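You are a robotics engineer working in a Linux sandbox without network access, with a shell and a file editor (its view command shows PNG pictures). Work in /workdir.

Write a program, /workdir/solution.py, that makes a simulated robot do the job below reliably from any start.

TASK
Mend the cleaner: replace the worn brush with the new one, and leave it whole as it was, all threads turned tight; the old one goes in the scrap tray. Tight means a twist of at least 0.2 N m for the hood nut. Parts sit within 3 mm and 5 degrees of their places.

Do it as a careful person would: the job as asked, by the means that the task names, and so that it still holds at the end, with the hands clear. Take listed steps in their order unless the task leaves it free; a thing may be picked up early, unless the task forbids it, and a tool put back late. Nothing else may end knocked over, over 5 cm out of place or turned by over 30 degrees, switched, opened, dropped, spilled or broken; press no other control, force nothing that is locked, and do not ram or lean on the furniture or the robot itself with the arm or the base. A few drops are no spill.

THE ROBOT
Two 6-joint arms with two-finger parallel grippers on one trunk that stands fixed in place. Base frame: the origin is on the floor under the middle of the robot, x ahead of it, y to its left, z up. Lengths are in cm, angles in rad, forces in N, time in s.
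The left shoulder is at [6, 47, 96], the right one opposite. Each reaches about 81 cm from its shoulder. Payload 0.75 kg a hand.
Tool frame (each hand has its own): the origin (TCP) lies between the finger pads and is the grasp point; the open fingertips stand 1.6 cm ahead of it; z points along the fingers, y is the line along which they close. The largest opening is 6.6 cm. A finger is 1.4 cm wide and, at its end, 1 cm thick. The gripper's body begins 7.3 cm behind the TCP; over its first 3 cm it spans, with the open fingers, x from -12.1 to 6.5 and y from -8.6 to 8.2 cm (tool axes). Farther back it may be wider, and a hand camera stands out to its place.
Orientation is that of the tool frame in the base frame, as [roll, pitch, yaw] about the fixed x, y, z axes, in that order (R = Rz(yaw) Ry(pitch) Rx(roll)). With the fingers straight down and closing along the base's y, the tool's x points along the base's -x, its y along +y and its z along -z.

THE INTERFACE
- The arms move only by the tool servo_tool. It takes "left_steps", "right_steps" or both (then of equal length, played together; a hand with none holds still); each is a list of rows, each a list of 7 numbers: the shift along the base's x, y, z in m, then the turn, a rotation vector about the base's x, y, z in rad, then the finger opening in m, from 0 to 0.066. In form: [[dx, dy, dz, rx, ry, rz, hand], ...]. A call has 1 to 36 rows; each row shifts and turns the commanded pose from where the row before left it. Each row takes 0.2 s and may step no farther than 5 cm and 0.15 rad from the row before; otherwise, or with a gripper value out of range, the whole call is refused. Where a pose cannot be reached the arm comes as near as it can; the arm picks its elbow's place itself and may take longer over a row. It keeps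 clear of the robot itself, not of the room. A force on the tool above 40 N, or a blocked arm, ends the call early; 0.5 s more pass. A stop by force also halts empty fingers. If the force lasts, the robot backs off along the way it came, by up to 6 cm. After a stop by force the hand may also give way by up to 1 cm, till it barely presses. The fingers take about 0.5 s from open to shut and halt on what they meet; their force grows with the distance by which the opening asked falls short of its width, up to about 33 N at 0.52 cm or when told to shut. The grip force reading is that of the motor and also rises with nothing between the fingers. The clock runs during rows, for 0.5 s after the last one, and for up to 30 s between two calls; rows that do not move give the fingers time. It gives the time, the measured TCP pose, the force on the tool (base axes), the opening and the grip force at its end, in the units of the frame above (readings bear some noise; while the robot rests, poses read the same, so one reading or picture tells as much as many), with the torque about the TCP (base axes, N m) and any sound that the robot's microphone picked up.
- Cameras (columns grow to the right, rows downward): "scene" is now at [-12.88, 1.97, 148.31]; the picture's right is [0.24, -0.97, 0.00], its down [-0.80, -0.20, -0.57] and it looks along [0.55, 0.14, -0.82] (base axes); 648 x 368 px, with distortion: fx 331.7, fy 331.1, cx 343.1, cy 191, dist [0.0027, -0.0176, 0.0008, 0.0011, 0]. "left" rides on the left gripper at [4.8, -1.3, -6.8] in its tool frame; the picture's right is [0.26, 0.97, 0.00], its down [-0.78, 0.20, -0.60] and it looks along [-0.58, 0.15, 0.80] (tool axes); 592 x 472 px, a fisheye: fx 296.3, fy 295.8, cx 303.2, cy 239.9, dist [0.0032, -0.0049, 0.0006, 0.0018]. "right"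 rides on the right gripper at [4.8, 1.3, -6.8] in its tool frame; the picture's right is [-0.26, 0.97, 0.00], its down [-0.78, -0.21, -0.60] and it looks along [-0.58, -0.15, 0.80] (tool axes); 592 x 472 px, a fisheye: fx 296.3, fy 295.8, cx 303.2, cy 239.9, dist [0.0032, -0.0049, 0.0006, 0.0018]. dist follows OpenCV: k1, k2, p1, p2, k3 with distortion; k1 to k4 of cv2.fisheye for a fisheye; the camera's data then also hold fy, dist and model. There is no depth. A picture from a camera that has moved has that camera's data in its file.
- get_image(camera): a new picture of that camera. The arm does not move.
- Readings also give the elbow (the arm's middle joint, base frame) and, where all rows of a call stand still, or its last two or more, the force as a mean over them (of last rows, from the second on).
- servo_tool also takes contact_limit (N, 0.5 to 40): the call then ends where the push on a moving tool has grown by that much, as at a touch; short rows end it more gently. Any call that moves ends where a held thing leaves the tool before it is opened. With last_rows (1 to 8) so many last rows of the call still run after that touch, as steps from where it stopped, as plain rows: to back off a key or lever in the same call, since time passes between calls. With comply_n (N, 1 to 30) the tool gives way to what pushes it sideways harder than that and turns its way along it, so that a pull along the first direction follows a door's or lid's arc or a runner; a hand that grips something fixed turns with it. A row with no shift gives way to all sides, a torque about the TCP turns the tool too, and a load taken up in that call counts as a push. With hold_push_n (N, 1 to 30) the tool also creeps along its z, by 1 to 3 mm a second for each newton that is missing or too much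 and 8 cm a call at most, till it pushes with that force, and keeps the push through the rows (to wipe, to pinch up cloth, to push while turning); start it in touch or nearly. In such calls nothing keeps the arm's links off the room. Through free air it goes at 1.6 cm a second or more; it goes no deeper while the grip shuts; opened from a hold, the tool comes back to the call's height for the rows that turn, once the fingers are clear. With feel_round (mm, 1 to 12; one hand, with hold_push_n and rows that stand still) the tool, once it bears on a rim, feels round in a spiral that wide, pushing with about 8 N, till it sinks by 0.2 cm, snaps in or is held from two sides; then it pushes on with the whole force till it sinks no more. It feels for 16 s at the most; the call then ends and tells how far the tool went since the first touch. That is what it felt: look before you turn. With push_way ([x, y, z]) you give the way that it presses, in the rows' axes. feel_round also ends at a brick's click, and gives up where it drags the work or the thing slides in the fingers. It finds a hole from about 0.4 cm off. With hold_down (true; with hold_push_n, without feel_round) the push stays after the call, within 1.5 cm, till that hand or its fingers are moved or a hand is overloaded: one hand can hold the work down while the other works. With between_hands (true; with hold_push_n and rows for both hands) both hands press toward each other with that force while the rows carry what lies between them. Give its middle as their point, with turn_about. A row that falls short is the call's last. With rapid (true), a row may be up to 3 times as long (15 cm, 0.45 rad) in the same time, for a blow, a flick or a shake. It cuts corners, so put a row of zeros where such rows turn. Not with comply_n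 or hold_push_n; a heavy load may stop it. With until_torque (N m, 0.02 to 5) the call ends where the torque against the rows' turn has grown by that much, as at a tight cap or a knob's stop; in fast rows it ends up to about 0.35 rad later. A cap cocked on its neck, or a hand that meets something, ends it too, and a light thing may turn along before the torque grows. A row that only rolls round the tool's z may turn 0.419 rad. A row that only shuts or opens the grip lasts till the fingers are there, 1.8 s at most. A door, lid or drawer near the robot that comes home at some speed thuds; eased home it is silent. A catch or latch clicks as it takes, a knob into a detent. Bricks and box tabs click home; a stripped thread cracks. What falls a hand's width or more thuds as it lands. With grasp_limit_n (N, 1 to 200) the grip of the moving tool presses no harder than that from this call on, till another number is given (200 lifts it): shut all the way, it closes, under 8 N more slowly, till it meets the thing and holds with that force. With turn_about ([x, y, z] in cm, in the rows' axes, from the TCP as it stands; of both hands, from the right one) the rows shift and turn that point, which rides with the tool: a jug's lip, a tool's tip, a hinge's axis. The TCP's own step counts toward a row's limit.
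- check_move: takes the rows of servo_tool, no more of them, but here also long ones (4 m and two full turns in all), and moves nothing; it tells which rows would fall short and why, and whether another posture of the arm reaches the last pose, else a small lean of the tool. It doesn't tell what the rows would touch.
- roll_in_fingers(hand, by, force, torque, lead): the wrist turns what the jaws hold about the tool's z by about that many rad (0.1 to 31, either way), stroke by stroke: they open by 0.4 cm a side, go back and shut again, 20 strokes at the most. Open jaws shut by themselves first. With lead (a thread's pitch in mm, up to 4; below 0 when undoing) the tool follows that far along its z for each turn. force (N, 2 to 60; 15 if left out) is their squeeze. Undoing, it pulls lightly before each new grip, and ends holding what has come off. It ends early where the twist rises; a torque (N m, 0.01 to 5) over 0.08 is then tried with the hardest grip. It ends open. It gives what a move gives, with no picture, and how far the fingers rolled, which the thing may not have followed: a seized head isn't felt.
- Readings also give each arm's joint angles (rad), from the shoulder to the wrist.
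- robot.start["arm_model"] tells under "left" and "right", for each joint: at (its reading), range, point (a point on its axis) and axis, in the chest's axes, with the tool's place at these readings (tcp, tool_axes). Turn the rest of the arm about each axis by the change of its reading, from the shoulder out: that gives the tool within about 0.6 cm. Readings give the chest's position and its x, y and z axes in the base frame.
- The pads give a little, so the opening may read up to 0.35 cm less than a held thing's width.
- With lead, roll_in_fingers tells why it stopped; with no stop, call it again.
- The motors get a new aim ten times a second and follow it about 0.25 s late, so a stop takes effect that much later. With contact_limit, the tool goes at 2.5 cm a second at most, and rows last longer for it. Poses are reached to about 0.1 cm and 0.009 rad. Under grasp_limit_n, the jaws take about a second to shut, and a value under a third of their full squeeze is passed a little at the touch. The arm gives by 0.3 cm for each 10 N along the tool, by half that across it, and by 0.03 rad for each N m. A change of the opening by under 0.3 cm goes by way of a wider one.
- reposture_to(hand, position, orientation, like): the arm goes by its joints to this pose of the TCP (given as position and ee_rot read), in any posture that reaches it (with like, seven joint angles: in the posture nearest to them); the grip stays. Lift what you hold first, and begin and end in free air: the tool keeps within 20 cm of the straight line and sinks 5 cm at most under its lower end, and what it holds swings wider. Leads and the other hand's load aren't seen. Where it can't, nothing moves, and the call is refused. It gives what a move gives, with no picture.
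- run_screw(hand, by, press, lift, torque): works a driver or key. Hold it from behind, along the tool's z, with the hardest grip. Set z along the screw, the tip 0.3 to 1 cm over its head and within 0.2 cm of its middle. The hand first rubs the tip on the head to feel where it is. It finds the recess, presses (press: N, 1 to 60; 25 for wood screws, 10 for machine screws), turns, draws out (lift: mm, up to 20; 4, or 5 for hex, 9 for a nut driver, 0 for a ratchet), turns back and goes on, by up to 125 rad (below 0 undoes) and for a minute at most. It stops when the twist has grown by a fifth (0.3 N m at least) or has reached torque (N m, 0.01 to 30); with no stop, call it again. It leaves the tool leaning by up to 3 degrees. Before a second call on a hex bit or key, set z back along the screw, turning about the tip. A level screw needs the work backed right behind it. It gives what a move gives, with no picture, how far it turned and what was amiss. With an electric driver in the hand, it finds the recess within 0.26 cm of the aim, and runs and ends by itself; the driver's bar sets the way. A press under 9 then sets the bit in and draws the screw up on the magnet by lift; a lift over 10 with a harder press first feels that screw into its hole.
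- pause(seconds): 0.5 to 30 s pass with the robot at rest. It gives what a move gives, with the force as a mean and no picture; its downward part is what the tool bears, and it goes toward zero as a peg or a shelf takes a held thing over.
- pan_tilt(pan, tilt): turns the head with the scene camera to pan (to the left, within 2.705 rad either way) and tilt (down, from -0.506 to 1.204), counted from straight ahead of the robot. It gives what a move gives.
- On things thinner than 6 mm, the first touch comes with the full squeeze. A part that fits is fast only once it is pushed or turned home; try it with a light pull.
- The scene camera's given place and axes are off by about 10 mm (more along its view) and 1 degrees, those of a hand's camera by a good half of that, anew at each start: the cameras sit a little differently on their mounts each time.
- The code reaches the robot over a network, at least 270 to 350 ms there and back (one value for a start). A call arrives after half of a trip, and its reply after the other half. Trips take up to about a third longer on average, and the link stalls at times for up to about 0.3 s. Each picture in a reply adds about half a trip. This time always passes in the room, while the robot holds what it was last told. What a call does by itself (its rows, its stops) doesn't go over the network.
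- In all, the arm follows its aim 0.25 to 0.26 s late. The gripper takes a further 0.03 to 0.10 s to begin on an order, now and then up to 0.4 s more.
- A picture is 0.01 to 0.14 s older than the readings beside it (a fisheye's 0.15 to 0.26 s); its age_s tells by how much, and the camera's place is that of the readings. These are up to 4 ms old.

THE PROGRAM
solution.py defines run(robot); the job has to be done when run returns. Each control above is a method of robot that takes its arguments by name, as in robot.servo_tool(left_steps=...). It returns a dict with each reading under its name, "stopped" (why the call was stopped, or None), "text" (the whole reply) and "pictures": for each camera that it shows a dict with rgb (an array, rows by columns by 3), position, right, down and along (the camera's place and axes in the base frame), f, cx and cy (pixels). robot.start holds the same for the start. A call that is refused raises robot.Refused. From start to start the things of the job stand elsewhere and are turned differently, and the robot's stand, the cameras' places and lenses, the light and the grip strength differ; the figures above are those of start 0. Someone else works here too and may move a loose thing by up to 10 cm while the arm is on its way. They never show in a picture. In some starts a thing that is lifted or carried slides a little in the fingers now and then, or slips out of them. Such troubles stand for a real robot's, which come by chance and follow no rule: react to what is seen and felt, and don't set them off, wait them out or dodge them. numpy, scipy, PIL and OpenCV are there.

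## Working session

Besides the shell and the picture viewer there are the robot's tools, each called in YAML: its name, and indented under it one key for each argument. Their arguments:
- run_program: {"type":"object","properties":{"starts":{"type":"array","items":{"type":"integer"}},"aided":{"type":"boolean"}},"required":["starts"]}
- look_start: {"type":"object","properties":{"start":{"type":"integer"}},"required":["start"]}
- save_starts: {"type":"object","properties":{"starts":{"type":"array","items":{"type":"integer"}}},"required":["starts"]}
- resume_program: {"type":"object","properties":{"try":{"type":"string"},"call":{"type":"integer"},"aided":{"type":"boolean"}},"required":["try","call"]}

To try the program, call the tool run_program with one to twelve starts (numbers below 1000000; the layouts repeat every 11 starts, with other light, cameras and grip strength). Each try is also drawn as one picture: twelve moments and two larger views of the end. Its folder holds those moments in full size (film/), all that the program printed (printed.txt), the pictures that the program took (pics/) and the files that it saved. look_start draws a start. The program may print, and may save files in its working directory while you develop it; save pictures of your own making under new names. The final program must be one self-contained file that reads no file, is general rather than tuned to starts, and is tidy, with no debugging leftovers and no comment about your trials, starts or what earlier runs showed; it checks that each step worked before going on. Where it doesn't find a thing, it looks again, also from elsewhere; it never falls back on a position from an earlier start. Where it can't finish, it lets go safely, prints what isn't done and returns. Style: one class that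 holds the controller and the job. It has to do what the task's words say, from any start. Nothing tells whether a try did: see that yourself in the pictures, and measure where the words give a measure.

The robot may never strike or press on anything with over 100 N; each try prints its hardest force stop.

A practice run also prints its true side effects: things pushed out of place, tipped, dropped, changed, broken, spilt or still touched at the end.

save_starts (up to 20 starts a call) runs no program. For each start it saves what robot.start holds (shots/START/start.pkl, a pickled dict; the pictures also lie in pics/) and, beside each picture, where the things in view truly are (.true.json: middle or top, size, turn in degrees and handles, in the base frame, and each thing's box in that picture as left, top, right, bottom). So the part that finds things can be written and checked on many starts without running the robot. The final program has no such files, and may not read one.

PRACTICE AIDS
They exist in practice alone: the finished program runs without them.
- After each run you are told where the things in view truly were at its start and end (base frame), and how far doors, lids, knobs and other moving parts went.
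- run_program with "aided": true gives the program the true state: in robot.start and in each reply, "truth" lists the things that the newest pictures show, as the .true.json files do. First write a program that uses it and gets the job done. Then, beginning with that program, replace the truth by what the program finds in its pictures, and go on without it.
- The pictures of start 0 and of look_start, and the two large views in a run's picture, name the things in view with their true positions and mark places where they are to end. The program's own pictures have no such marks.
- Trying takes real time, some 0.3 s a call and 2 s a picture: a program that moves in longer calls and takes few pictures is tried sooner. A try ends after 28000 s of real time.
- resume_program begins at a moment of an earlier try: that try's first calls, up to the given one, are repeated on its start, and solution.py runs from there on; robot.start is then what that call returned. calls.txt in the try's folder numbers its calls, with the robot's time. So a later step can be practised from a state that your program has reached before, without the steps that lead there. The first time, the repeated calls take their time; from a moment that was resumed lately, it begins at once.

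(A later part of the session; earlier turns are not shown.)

View /tmp/m.png

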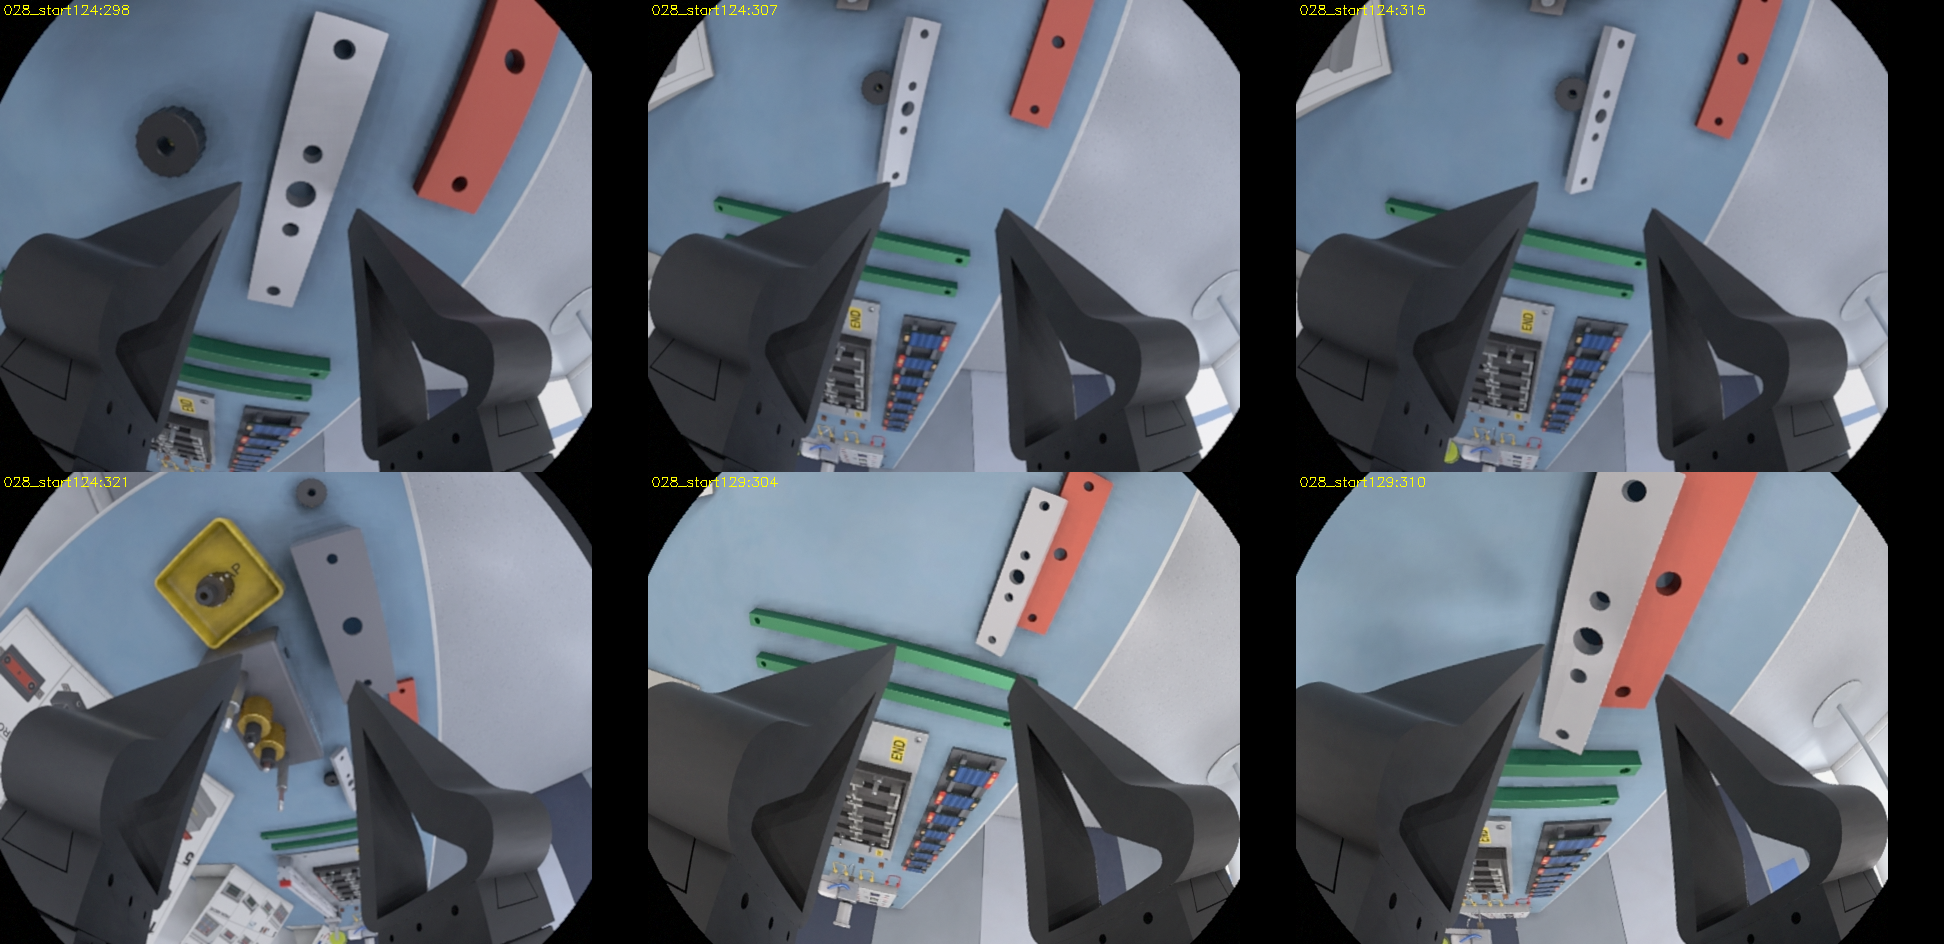

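```bash
cd /workdir/dev && for r in ../runs/0*; do [ -f $r/log.txt ] && grep -q "held thing left" $r/log.txt && awk -v r=$(basename $r) '/fingers 0 /{f=$0} /DROP/{d=NR} /held thing left/{ if(NR-d>6){print r; print "   " substr(f,1,130); print "   " substr($0,1,90) substr($0,index($0,"one [")+4,100); n=2}} n>0&&/push|move/{print "   " substr($0,1,100); n=0}' $r/log.txt; done | sed 's/  */ /g'; for r in ../runs/02[0-8]*; do [ -f $r/log.txt ] && echo -n "$(basename $r):$(grep -c '== step' $r/log.txt) "; done
```

```text
018_start0
 [ 128 281.8] fingers 0 {'grasp_limit_n': 200} 2.38 33.4 [ 5.99 -0.19 13.93 -34.52 0.83]
 [ 130 285.4] !! servo_tool stopped in row 7 (left hand): the held thing left the tool; []
 [ 130 287.5] push 4 [ 5.51 -0.25 15.29 -108.85 0.12] err [ 0.14 -0.28 0.58] dq [ 0. 
025_start110
 [ 198 432.8] fingers 0 {} 5.15 33.1 [ 0.32 -0.01 9.87 -179.94 0.12]
 [ 199 432.8] !! servo_tool stopped in row 10 (left hand): the held thing left the tool;[]
 [ 199 435.6] push 9 [ 0.32 -0.01 20.18 -179.94 0.12] err [-0.03 -0.01 -2.04] dq [ -0. 
026_start114
 [ 264 570.0] fingers 0 {} 1.46 32.5 [ -1.36 0.07 9.3 179.96 0.3 ]
 [ 265 570.0] !! servo_tool stopped in row 10 (left hand): the held thing left the tool;[]
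 [ 265 572.8] push 9 [ -1.38 0.31 19.5 179.97 2.54] err [-0.03 -0.08 -1.07] dq [-0.06 19.94 
027_start122
 [ 220 482.2] fingers 0 {} 5.18 33.0 [ 0.37 0.06 9.81 -179.51 0.37]
 [ 221 482.2] !! servo_tool stopped in row 12 (left hand): the held thing left the tool;[]
 [ 221 485.3] push 9 [ 0.37 0.04 20.12 -179.49 3.83] err [ 0.03 -0.03 -0.05] dq [ -0.1 
027_start124
 [ 328 695.6] fingers 0 {} 5.16 32.8 [ -7.78 10.79 5.8 -179.09 0.25]
 [ 329 695.6] !! servo_tool stopped in row 11 (left hand): the held thing left the tool;[]
 [ 329 698.5] push 12 [ -7.78 10.79 20.4 -179.09 0.25] err [-0.02 -0.01 -4.54] dq [ -0. 
027_start124
 [ 642 1394.3] fingers 0 {} 2.4 32.3 [ 5.61 0.06 13.29 -107.27 0.72]
 [ 643 1394.3] !! servo_tool stopped in row 10 (left hand): the held thing left the tool;[]
 [ 655 1417.8] push 5 [ 8.52 0.28 16.17 -32.24 11.79] err [-0. 0.15 -0.35] dq [ 19. -32.3
027_start129
 [ 182 394.1] fingers 0 {} 3.11 33.0 [ 0.36 0.02 12.13 -179.8 0.06]
 [ 183 394.1] !! servo_tool stopped in row 9 (left hand): the held thing left the tool; []
 [ 183 396.7] push 5 [ 0.35 0.04 16.32 -179.8 0.9 ] err [-0.14 0.19 -0.77] dq [ 1.98 
027_start129
 [ 250 536.6] fingers 0 {} 1.44 33.1 [ -1.39 0.06 9.35 179.8 0.26]
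 [ 252 540.1] !! servo_tool stopped in row 1 (left hand): the held thing left the tool; th[]
 [ 255 546.5] move 4 [ -1.38 0.01 16.2 -180. 0.43] err [0. 0.08 0.17] dq [-1.09 -2.2
027_start132
 [ 318 692.5] fingers 0 {} 5.15 33.4 [ 0.36 10.82 5.58 -179.33 0.22]
 [ 319 692.5] !! servo_tool stopped in row 12 (left hand): the held thing left the tool;[]
 [ 319 695.6] push 12 [ 0.36 10.82 20.19 -179.33 0.22] err [-0.08 -0.1 -2.98] dq [ -0. 
028_start124
 [ 186 407.9] fingers 0 {} 3.13 33.3 [ 0.36 0.03 12.27 179.92 0.11]
 [ 190 410.7] !! servo_tool stopped in row 13 (left hand): the held thing left the too['heard: thud']
 [ 190 417.4] move 9 [ 9.37 14.99 16.43 -180. 0.72] err [-0.11 -0.04 -0.06] dq [ 0.17
028_start124
 [ 301 649.1] fingers 0 {} 2.37 32.8 [ 17.48 8.87 1.93 179.88 0.26]
 [ 302 649.1] !! servo_tool stopped in row 14 (left hand): the held thing left the tool;[]
 [ 302 652.7] push 12 [ 17.48 8.87 16.44 179.88 0.26] err [-0.02 -0.18 -0.77] dq [ 2. 5.
028_start129
 [ 299 654.2] fingers 0 {} 2.33 32.7 [ 21.17 4.8 2.18 -179.88 5.67]
 [ 300 654.2] !! servo_tool stopped in row 14 (left hand): the held thing left the tool;[]
 [ 300 657.8] push 12 [ 21.11 4.92 16.61 -179.83 8.22] err [ 0.04 -0.05 -0.41] dq [ -0.49
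028_start129
 [ 367 821.0] fingers 0 {} 5.18 32.7 [ -3.64 7.79 5.88 -178.19 0.36]
 [ 368 821.0] !! servo_tool stopped in row 12 (left hand): the held thing left the tool;[]
 [ 368 824.1] push 12 [ -3.64 7.79 20.42 -178.19 0.36] err [-0.09 -0.12 -3.09] dq [ 0. 
020_start0:2 021_start0:0 022_start0:0 023_start0:11 023_start2:5 023_start7:2 023_start8:8 024_start0:10 024_start2:18 024_start7:18 024_start8:18 025_start100:18 025_start101:18 025_start102:18 025_start103:18 025_start104:6 025_start105:18 025_start106:18 025_start107:18 025_start108:18 025_start109:18 025_start110:5 025_start111:2 026_start112:6 026_start113:3 026_start114:10 026_start115:4 026_start116:8 026_start117:2 026_start118:2 026_start119:2 026_start120:3 026_start121:12 026_start122:1 026_start123:5 027_start122:5 027_start124:15 027_start125:10 027_start126:15 027_start127:15 027_start128:15 027_start129:8 027_start130:15 027_start131:15 027_start132:15 027_start134:15 027_start135:15 028_start122:15 028_start124:10 028_start125:15 028_start129:15 
```

```bash
cd /workdir/dev && cat slides.py; python3 slides.py ../runs/028_* ../runs/027_* 2>&1 | head -60
```

```text
import re,sys,glob,numpy as np
for f in sys.argv[1:]:
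    prev=None; kind=''
    for l in open(f+'/log.txt'):
        g=re.search(r'> (pick|unscrew) (.*)',l)
        if g: prev=None; kind=g[2]
        g=re.search(r'\[ *(\d+).*held m=([\d.]+) \[(.*?)\] \[(.*?)\]',l)
        if g:
            p=np.array(g[3].split(),float); a=np.array(g[4].split(),float)
            if prev is not None and (np.abs(p-prev[0]).max()>0.15 or np.abs(a-prev[1]).max()>2) or float(g[2])<0.5: print(f[-12:],g[1],kind,g[2],prev,'->',p,a)
            prev=p,a
028_start122 98 nut 0.80 (array([0.01, 0.01, 1.84]), array([-1.22, -0.19])) -> [0.03 0.02 2.21] [-1.28  0.14]
028_start122 326 bridge 0.93 (array([0.31, 0.  , 1.7 ]), array([ 0.11, -0.1 , -0.03])) -> [ 0.3  -0.    2.05] [ 0.05 -1.54 -0.05]
028_start124 226 hood 0.95 (array([0.38, 0.03, 5.76]), array([-0.26, -0.32, -0.12])) -> [ 0.29 -0.    6.27] [ 0.02 -1.24 -0.14]
028_start124 245 bridge 0.93 (array([0.35, 0.  , 1.82]), array([ 0.1 , -0.16,  0.24])) -> [ 0.32 -0.    2.29] [-0.   -2.3  -0.06]
028_start125 277 brush 0.75 (array([0.29, 0.03, 5.24]), array([-0.35, -0.09])) -> [0.36 0.01 5.08] [ 0.2  -0.26]
028_start129 191 guard 0.83 (array([0.32, 0.  , 1.7 ]), array([ 0.39, -0.27, -0.04])) -> [ 0.32 -0.    1.92] [ 0.42 -1.14 -0.04]
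027_start124 411 nut 0.87 (array([0.07, 0.02, 2.26]), array([-1.41,  0.18])) -> [0.08 0.01 2.55] [-1.3   0.11]
027_start125 228 bridge 0.96 (array([0.35, 0.  , 1.66]), array([ 0.09, -0.4 , -0.03])) -> [0.35 0.   1.9 ] [ 0.06 -1.38 -0.03]
027_start125 281 brush 0.68 (array([0.32, 0.03, 5.05]), array([-0.51, -0.1 ])) -> [ 0.39 -0.    4.87] [ 0.16 -0.13]
027_start126 234 bridge 0.97 (array([0.34, 0.01, 1.87]), array([-1.72,  0.12, -0.1 ])) -> [0.33 0.01 2.14] [-1.43 -1.03 -0.05]
027_start128 172 nut 0.73 (array([ 0.01, -0.03,  2.4 ]), array([3.7, 3.9])) -> [-0.22 -0.01  2.73] [2.09 3.75]
027_start129 96 nut 0.78 (array([-0.02,  0.02,  2.17]), array([-1.03,  0.31])) -> [-0.03  0.02  2.14] [1.18 0.27]
027_start131 171 nut 0.42 None -> [-0.01  0.    2.18] [6.31 2.91]
027_start131 176 nut 0.41 (array([-0.01,  0.  ,  2.18]), array([6.31, 2.91])) -> [-0.01  0.    2.18] [6.31 2.91]
027_start131 292 brush 0.92 (array([0.38, 0.05, 5.19]), array([-1.28,  0.01])) -> [0.42 0.03 5.01] [-0.41 -0.15]
027_start135 264 worn brush 0.80 (array([0.28, 0.02, 4.96]), array([ 0.34, -0.06])) -> [0.35 0.03 4.81] [ 0.6  -0.33]
027_start135 282 brush 0.83 (array([ 0.31, -0.01,  4.85]), array([0.69, 0.18])) -> [0.26 0.01 5.02] [-0.78  0.47]
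027_start135 293 brush 0.80 (array([0.26, 0.03, 5.03]), array([-0.84,  0.33])) -> [0.34 0.03 4.8 ] [ 0.31 -0.47]
```

```bash
cd /workdir/dev && ./sl 028_start129 600 694 170 | grep -v "TRUE\|  roll -\?[0-9].*twist 0.0" | cut -c1-150 | sed 's/{.until_torque.: 0.14}//' | head -130
```

```text
[600 1310.7] fingers 4.1 {} 4.07 0.1 [5.65 0.04 13.77 -39.07 5.87]
[601 1313.1] move 3 [5.65 0.04 14.17 -39.07 5.87] err [-0.01 0.02 -0.54] F [12.6 -8.4 -1.1] gap 4.07
[602 1316.8] roll 2.5 {} ->2.489 [5.47 -0.21 14.65 -113.93 6.14] twist -0.00 gap 4.07
[603 1316.8] look m=0.90 hand [5.49 -0.21 14.61 -113.92 6.12] corr [0.02 -0. -0.04] 0.0deg
[604 1320.4] move 3 [5.6 0.09 13.79 -112.94 2.54] err [-0.13 -0.04 0.39] F [-5.4 3. -1.1] gap 4.07
[605 1322.7] move 3 [5.6 0.09 13.79 -112.94 2.54] err [-0.03 -0.14 0. ] F [3.2 -2.8 -1.7] gap 4.07
[606 1324.0] fingers 0 {} 2.36 32.8 [5.69 -0.02 13.79 -112.88 2.57]
[607 1333.0] roll -2.5  ->-2.492 [5.7 0.1 13.65 -38.79 4.12] twist 0.04 gap 2.35
[609 1335.6] fingers 4.1 {} 4.11 0.0 [5.68 0.16 13.26 -38.88 5.24]
[610 1337.9] move 3 [5.68 0.16 13.66 -38.88 5.24] err [-0.01 0.03 -0.57] F [16.9 -10.5 -2.5] gap 4.11
[611 1341.7] roll 2.5 {} ->2.489 [5.55 -0.03 14.43 -113.83 5.39] twist -0.03 gap 4.11
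[612 1341.7] look m=0.89 hand [5.54 -0.03 14.44 -113.86 5.36] corr [-0.01 0. 0.01] 0.0deg
[613 1345.0] move 3 [5.6 0.09 13.71 -112.95 2.49] err [0.05 -0.01 0.33] F [-0.7 0.3 -1.7] gap 4.11
[614 1347.4] move 3 [5.6 0.09 13.71 -112.95 2.49] err [-0.02 -0.15 0.19] F [8.4 -4.7 -0.3] gap 4.11
[615 1349.7] move 3 [5.6 0.09 13.71 -112.95 2.49] err [-0.15 0. 0.11] F [-4.1 3. -2. ] gap 4.11
[616 1352.0] move 3 [5.6 0.09 13.71 -112.95 2.49] err [-0.07 -0. 0.31] F [-9.9 6.2 -3.2] gap 4.11
[617 1354.3] move 3 [5.6 0.09 13.71 -112.95 2.49] err [-0.06 -0.04 0.2 ] F [10.3 -6.7 0.5] gap 4.11
[618 1355.6] fingers 0 {} 2.42 33.5 [5.66 0.06 13.87 -112.91 2.66]
[619 1364.2] roll -2.5  ->-2.492 [5.67 0.15 13.8 -38.82 4.21] twist 0.03 gap 2.4
[621 1366.7] fingers 4.1 {} 4.12 0.0 [5.63 0.16 13.26 -39.07 5.38]
[622 1369.1] move 3 [5.63 0.16 13.66 -39.07 5.38] err [-0.02 0.15 -0.81] F [13.1 -9. -3.1] gap 4.12
[623 1373.0] roll 2.5 {} ->2.494 [5.56 0.05 13.69 -113.68 5.28] twist -0.01 gap 4.12
[624 1373.0] look m=0.91 hand [5.54 0.04 13.71 -113.69 5.28] corr [-0.02 -0.01 0.01] 0.0deg
[625 1376.3] move 3 [5.6 0.09 13.63 -112.92 2.45] err [-0.05 0.06 0.03] F [6.4 -3.7 -1.9] gap 4.12
[626 1377.6] fingers 0 {} 2.35 33.2 [5.67 0.18 13.66 -112.79 1.99]
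[627 1377.6] !! servo_tool stopped in row 21 (left hand): the torque grew by the amount asked; the commanded pose is now the measured one []
[627 1384.3] roll -2.5  ->-0.927 [5.53 -0.02 13.58 49.93 4.06] twist -0.04 gap 2.36
[627 1384.3] > turn_tight
[628 1385.6] roll -0.9670000000000001 {} ->-0.953 [5.53 -0.02 13.58 48.44 4.07] twist 0.01 gap 2.36
[629 1386.9] roll -1.0070000000000001 {} ->-0.991 [5.54 0.02 13.58 46.34 3.93] twist 0.05 gap 2.36
[630 1388.2] roll -1.0470000000000002 {} ->-1.030 [5.54 0.03 13.52 44.13 3.76] twist 0.03 gap 2.36
[631 1389.5] roll -1.0870000000000002 {} ->-1.070 [5.52 -0.01 13.61 41.77 3.98] twist 0.08 gap 2.36
[632 1392.3] roll -2.5  ->-2.466 [5.55 0.12 13.5 -39.13 5.58] twist 0.05 gap 2.35
[634 1394.9] fingers 4.1 {} 4.07 0.1 [5.54 0.12 13.68 -38.73 7.28]
[635 1397.2] move 3 [5.54 0.12 14.08 -38.73 7.28] err [0.1 -0.01 0.33] F [-17.5 12.2 -2.5] gap 4.07
[636 1400.9] roll 2.5 {} ->2.468 [6.17 1.16 12.72 -116.99 7.01] twist -0.39 gap 4.2
[637 1400.9] look m=0.88 hand [6.2 1.17 12.77 -116.96 7.04] corr [0.03 0.01 0.05] 0.0deg
[638 1404.6] move 4 [5.6 0.09 13.55 -112.92 2.41] err [0.89 1.19 -1.32] F [-16.8 13.5 -2.1] gap 4.19
[639 1404.6] !! servo_tool stopped in row 6 (left hand): the force on the tool passed its limit at 40 N (the readings are from after the stop); the co
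[639 1406.5] move 4 [5.6 0.09 13.55 -112.92 2.41] err [1. 1.23 -1.37] F [10.3 -5.7 2.1] gap 4.52
[639 1406.5] MISHAP stopped in row 6 (left hand): the force on the tool passed its limit at 40 N (the readings are from after the stop); the commanded
[641 1409.4] fingers 4.1 {} 4.12 0.9 [6.44 1.34 12.14 -114.34 1.18]
[642 1412.2] push 5 [6.44 1.34 16.2 -114.35 1.28] err [-0.13 0.04 -0.53] F [13. -8.1 0.3] gap 4.08
[642 1412.2] > tighten nut
[643 1413.3] fingers 4.1 {} 4.08 0.1 [6.31 1.4 15.85 -114.32 1.17]
[644 1415.6] move 3 [5.6 0.11 16.2 -112.94 3.55] err [-0.12 0.06 -0.6 ] F [-5.9 2.8 -3.8] gap 4.08
[645 1417.9] move 3 [5.6 0.11 15.55 -112.94 3.55] err [-0. 0.02 0.05] F [-6.3 4. -3.6] gap 4.08
[646 1417.9] look m=0.89 hand [5.6 0.13 15.6 -112.69 3.4 ] corr [0.01 -0. 0.01] 0.0deg
[647 1423.3] move 4 [5.6 0.09 13.55 -112.93 2.4 ] err [-0.05 -0.03 0.09] F [9.5 -5.3 -0.8] gap 4.08
[648 1424.6] fingers 0 {} 2.42 33.2 [5.7 0.15 13.63 -112.97 2.65]
[649 1431.2] roll -2.5  ->-2.506 [5.73 0.1 13.59 -38.72 2.3 ] twist 0.03 gap 2.43
[651 1433.9] fingers 4.1 {} 4.16 0.0 [5.6 0.01 14.28 -39.04 3.64]
[652 1436.3] move 3 [5.59 0.03 14.68 -39. 4.1 ] err [-0.16 0.03 -0.06] F [-7.9 6. -3.1] gap 4.16
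[653 1440.2] roll 2.5 {} ->2.506 [5.76 0.04 15.44 -111.28 4.28] twist -0.02 gap 4.16
[654 1440.2] look m=0.92 hand [5.74 0.03 15.45 -111.31 4.28] corr [-0.02 -0.01 0.01] 0.0deg
[655 1443.6] move 4 [5.61 0.09 13.47 -112.92 2.36] err [-0.08 -0.06 0.52] F [-9.4 5.6 -1.7] gap 4.16
[656 1446.0] move 3 [5.61 0.09 13.47 -112.92 2.36] err [-0.06 0.07 -0.16] F [-9.8 6.9 -3.9] gap 4.16
[657 1447.3] fingers 0 {} 2.37 32.6 [5.71 0.11 13.37 -112.72 2.37]
[658 1454.8] roll -2.5  ->-2.505 [5.67 0.11 13.34 -38.78 2.42] twist 0.07 gap 2.37
[660 1457.3] fingers 4.1 {} 4.08 0.1 [5.69 0.13 13.27 -38.99 3.36]
[661 1459.6] move 3 [5.69 0.13 13.67 -38.99 3.36] err [-0.02 -0.07 0.78] F [-4.1 0.6 1.5] gap 4.08
[662 1463.3] roll 2.5 {} ->2.501 [5.88 0.14 14.37 -111.56 3.63] twist 0.02 gap 4.08
[663 1463.3] look m=0.93 hand [5.88 0.14 14.35 -111.57 3.6 ] corr [-0.01 0. -0.02] 0.0deg
[664 1466.4] move 3 [5.61 0.09 13.39 -112.91 2.31] err [0.03 -0. -0.34] F [2.6 -2.3 -2.6] gap 4.08
[665 1468.8] move 3 [5.61 0.09 13.39 -112.91 2.31] err [-0.06 -0.07 -0.22] F [16.2 -9.7 0.8] gap 4.08
[666 1470.1] fingers 0 {} 2.41 33.0 [5.6 0.04 13.11 -112.97 2.63]
[667 1471.6] roll 2.300000000028172  ->2.316 [5.69 0.05 13.17 -123.56 2.55] twist 0.07 gap 2.41
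[668 1473.1] roll 2.1000000000281718  ->2.119 [5.62 0.03 13.11 -134.96 2.52] twist 0.08 gap 2.42
[669 1474.4] roll 1.9000000000281718  ->1.920 [5.64 0.06 13.16 -146.4 3.19] twist 0.07 gap 2.46
[670 1475.8] roll 1.7000000000281719  ->1.719 [5.67 0.08 13.07 -157.91 3.09] twist 0.07 gap 2.43
[671 1477.1] roll 1.500000000028172  ->1.520 [5.62 0.06 13.06 -169.37 3.62] twist 0.03 gap 2.41
[672 1478.4] roll 1.300000000028172  ->1.318 [5.66 0.06 13.11 179.06 3.62] twist 0.05 gap 2.41
[673 1479.7] roll 1.100000000028172  ->1.117 [5.63 0.08 13.1 167.63 3.73] twist 0.04 gap 2.41
[674 1481.0] roll 0.900000000028172  ->0.915 [5.68 0.11 13.09 156.2 3.8 ] twist 0.02 gap 2.41
[675 1482.3] roll 0.7000000000281721  ->0.712 [5.65 0.09 13. 144.74 3.88] twist 0.08 gap 2.41
[676 1483.8] roll 0.5000000000281721  ->0.504 [5.73 0.05 13.11 133.04 4.28] twist 0.04 gap 2.4
[677 1485.0] roll 0.3000000000281721  ->0.309 [5.69 0.09 13.1 122.03 4.2 ] twist 0.06 gap 2.4
[678 1486.3] roll 0.10000000002817211  ->0.105 [5.68 0.09 13.11 110.58 4.24] twist 0.03 gap 2.41
[679 1487.6] roll -0.0999999999718279  ->-0.093 [5.66 0.08 13.11 99.4 4.3 ] twist 0.08 gap 2.41
[680 1488.9] roll -0.2999999999718279  ->-0.295 [5.73 0.14 13.05 88.1 4.29] twist 0.17 gap 2.41
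[680 1488.9] > turn_tight
[681 1490.2] roll -0.3399999999718279 {} ->-0.332 [5.73 0.14 13.05 85.97 4.29] twist 0.19 gap 2.41
[682 1491.5] roll -0.3799999999718279 {} ->-0.374 [5.69 0.11 13.11 83.58 4.38] twist 0.16 gap 2.41
[683 1492.8] roll -0.41999999997182785 {} ->-0.410 [5.69 0.12 13.05 81.51 4.27] twist 0.20 gap 2.41
[684 1494.1] roll -0.45999999997182783 {} ->-0.450 [5.72 0.13 13.05 79.28 4.28] twist 0.21 gap 2.41
[685 1495.5] roll -0.4999999999718278 {} ->-0.489 [5.68 0.12 13.06 77.06 4.33] twist 0.22 gap 2.41
[686 1496.8] roll -0.5399999999718278 {} ->-0.525 [5.69 0.07 13.12 74.98 4.43] twist 0.27 gap 2.41
[687 1498.1] roll -0.5799999999718278 {} ->-0.564 [5.64 0.1 13.12 72.76 4.37] twist 0.28 gap 2.41
[688 1499.4] roll -0.6199999999718279 {} ->-0.607 [5.72 0.12 13.12 70.43 4.42] twist 0.29 gap 2.41
[689 1500.8] roll -0.6599999999718279 {} ->-0.649 [5.7 0.09 13.1 68. 4.09] twist 0.30 gap 2.41
[690 1502.1] roll -0.6999999999718279 {} ->-0.681 [5.72 0.09 13.1 66.16 4.06] twist 0.41 gap 2.41
[691 1503.4] roll -0.739999999971828 {} ->-0.721 [5.69 0.11 13.1 63.87 4.04] twist 0.37 gap 2.41
[693 1506.0] fingers 4.1 {} 4.11 0.0 [5.88 0.09 13.02 63.78 7.37]
[694 1508.6] push 5 [5.88 0.09 16.19 63.78 7.37] err [-0.01 0.06 -0.19] F [1.5 -1.6 -0.1] gap 4.11
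[694 1508.6] == step 14
[694 1508.6] > scene_view
```

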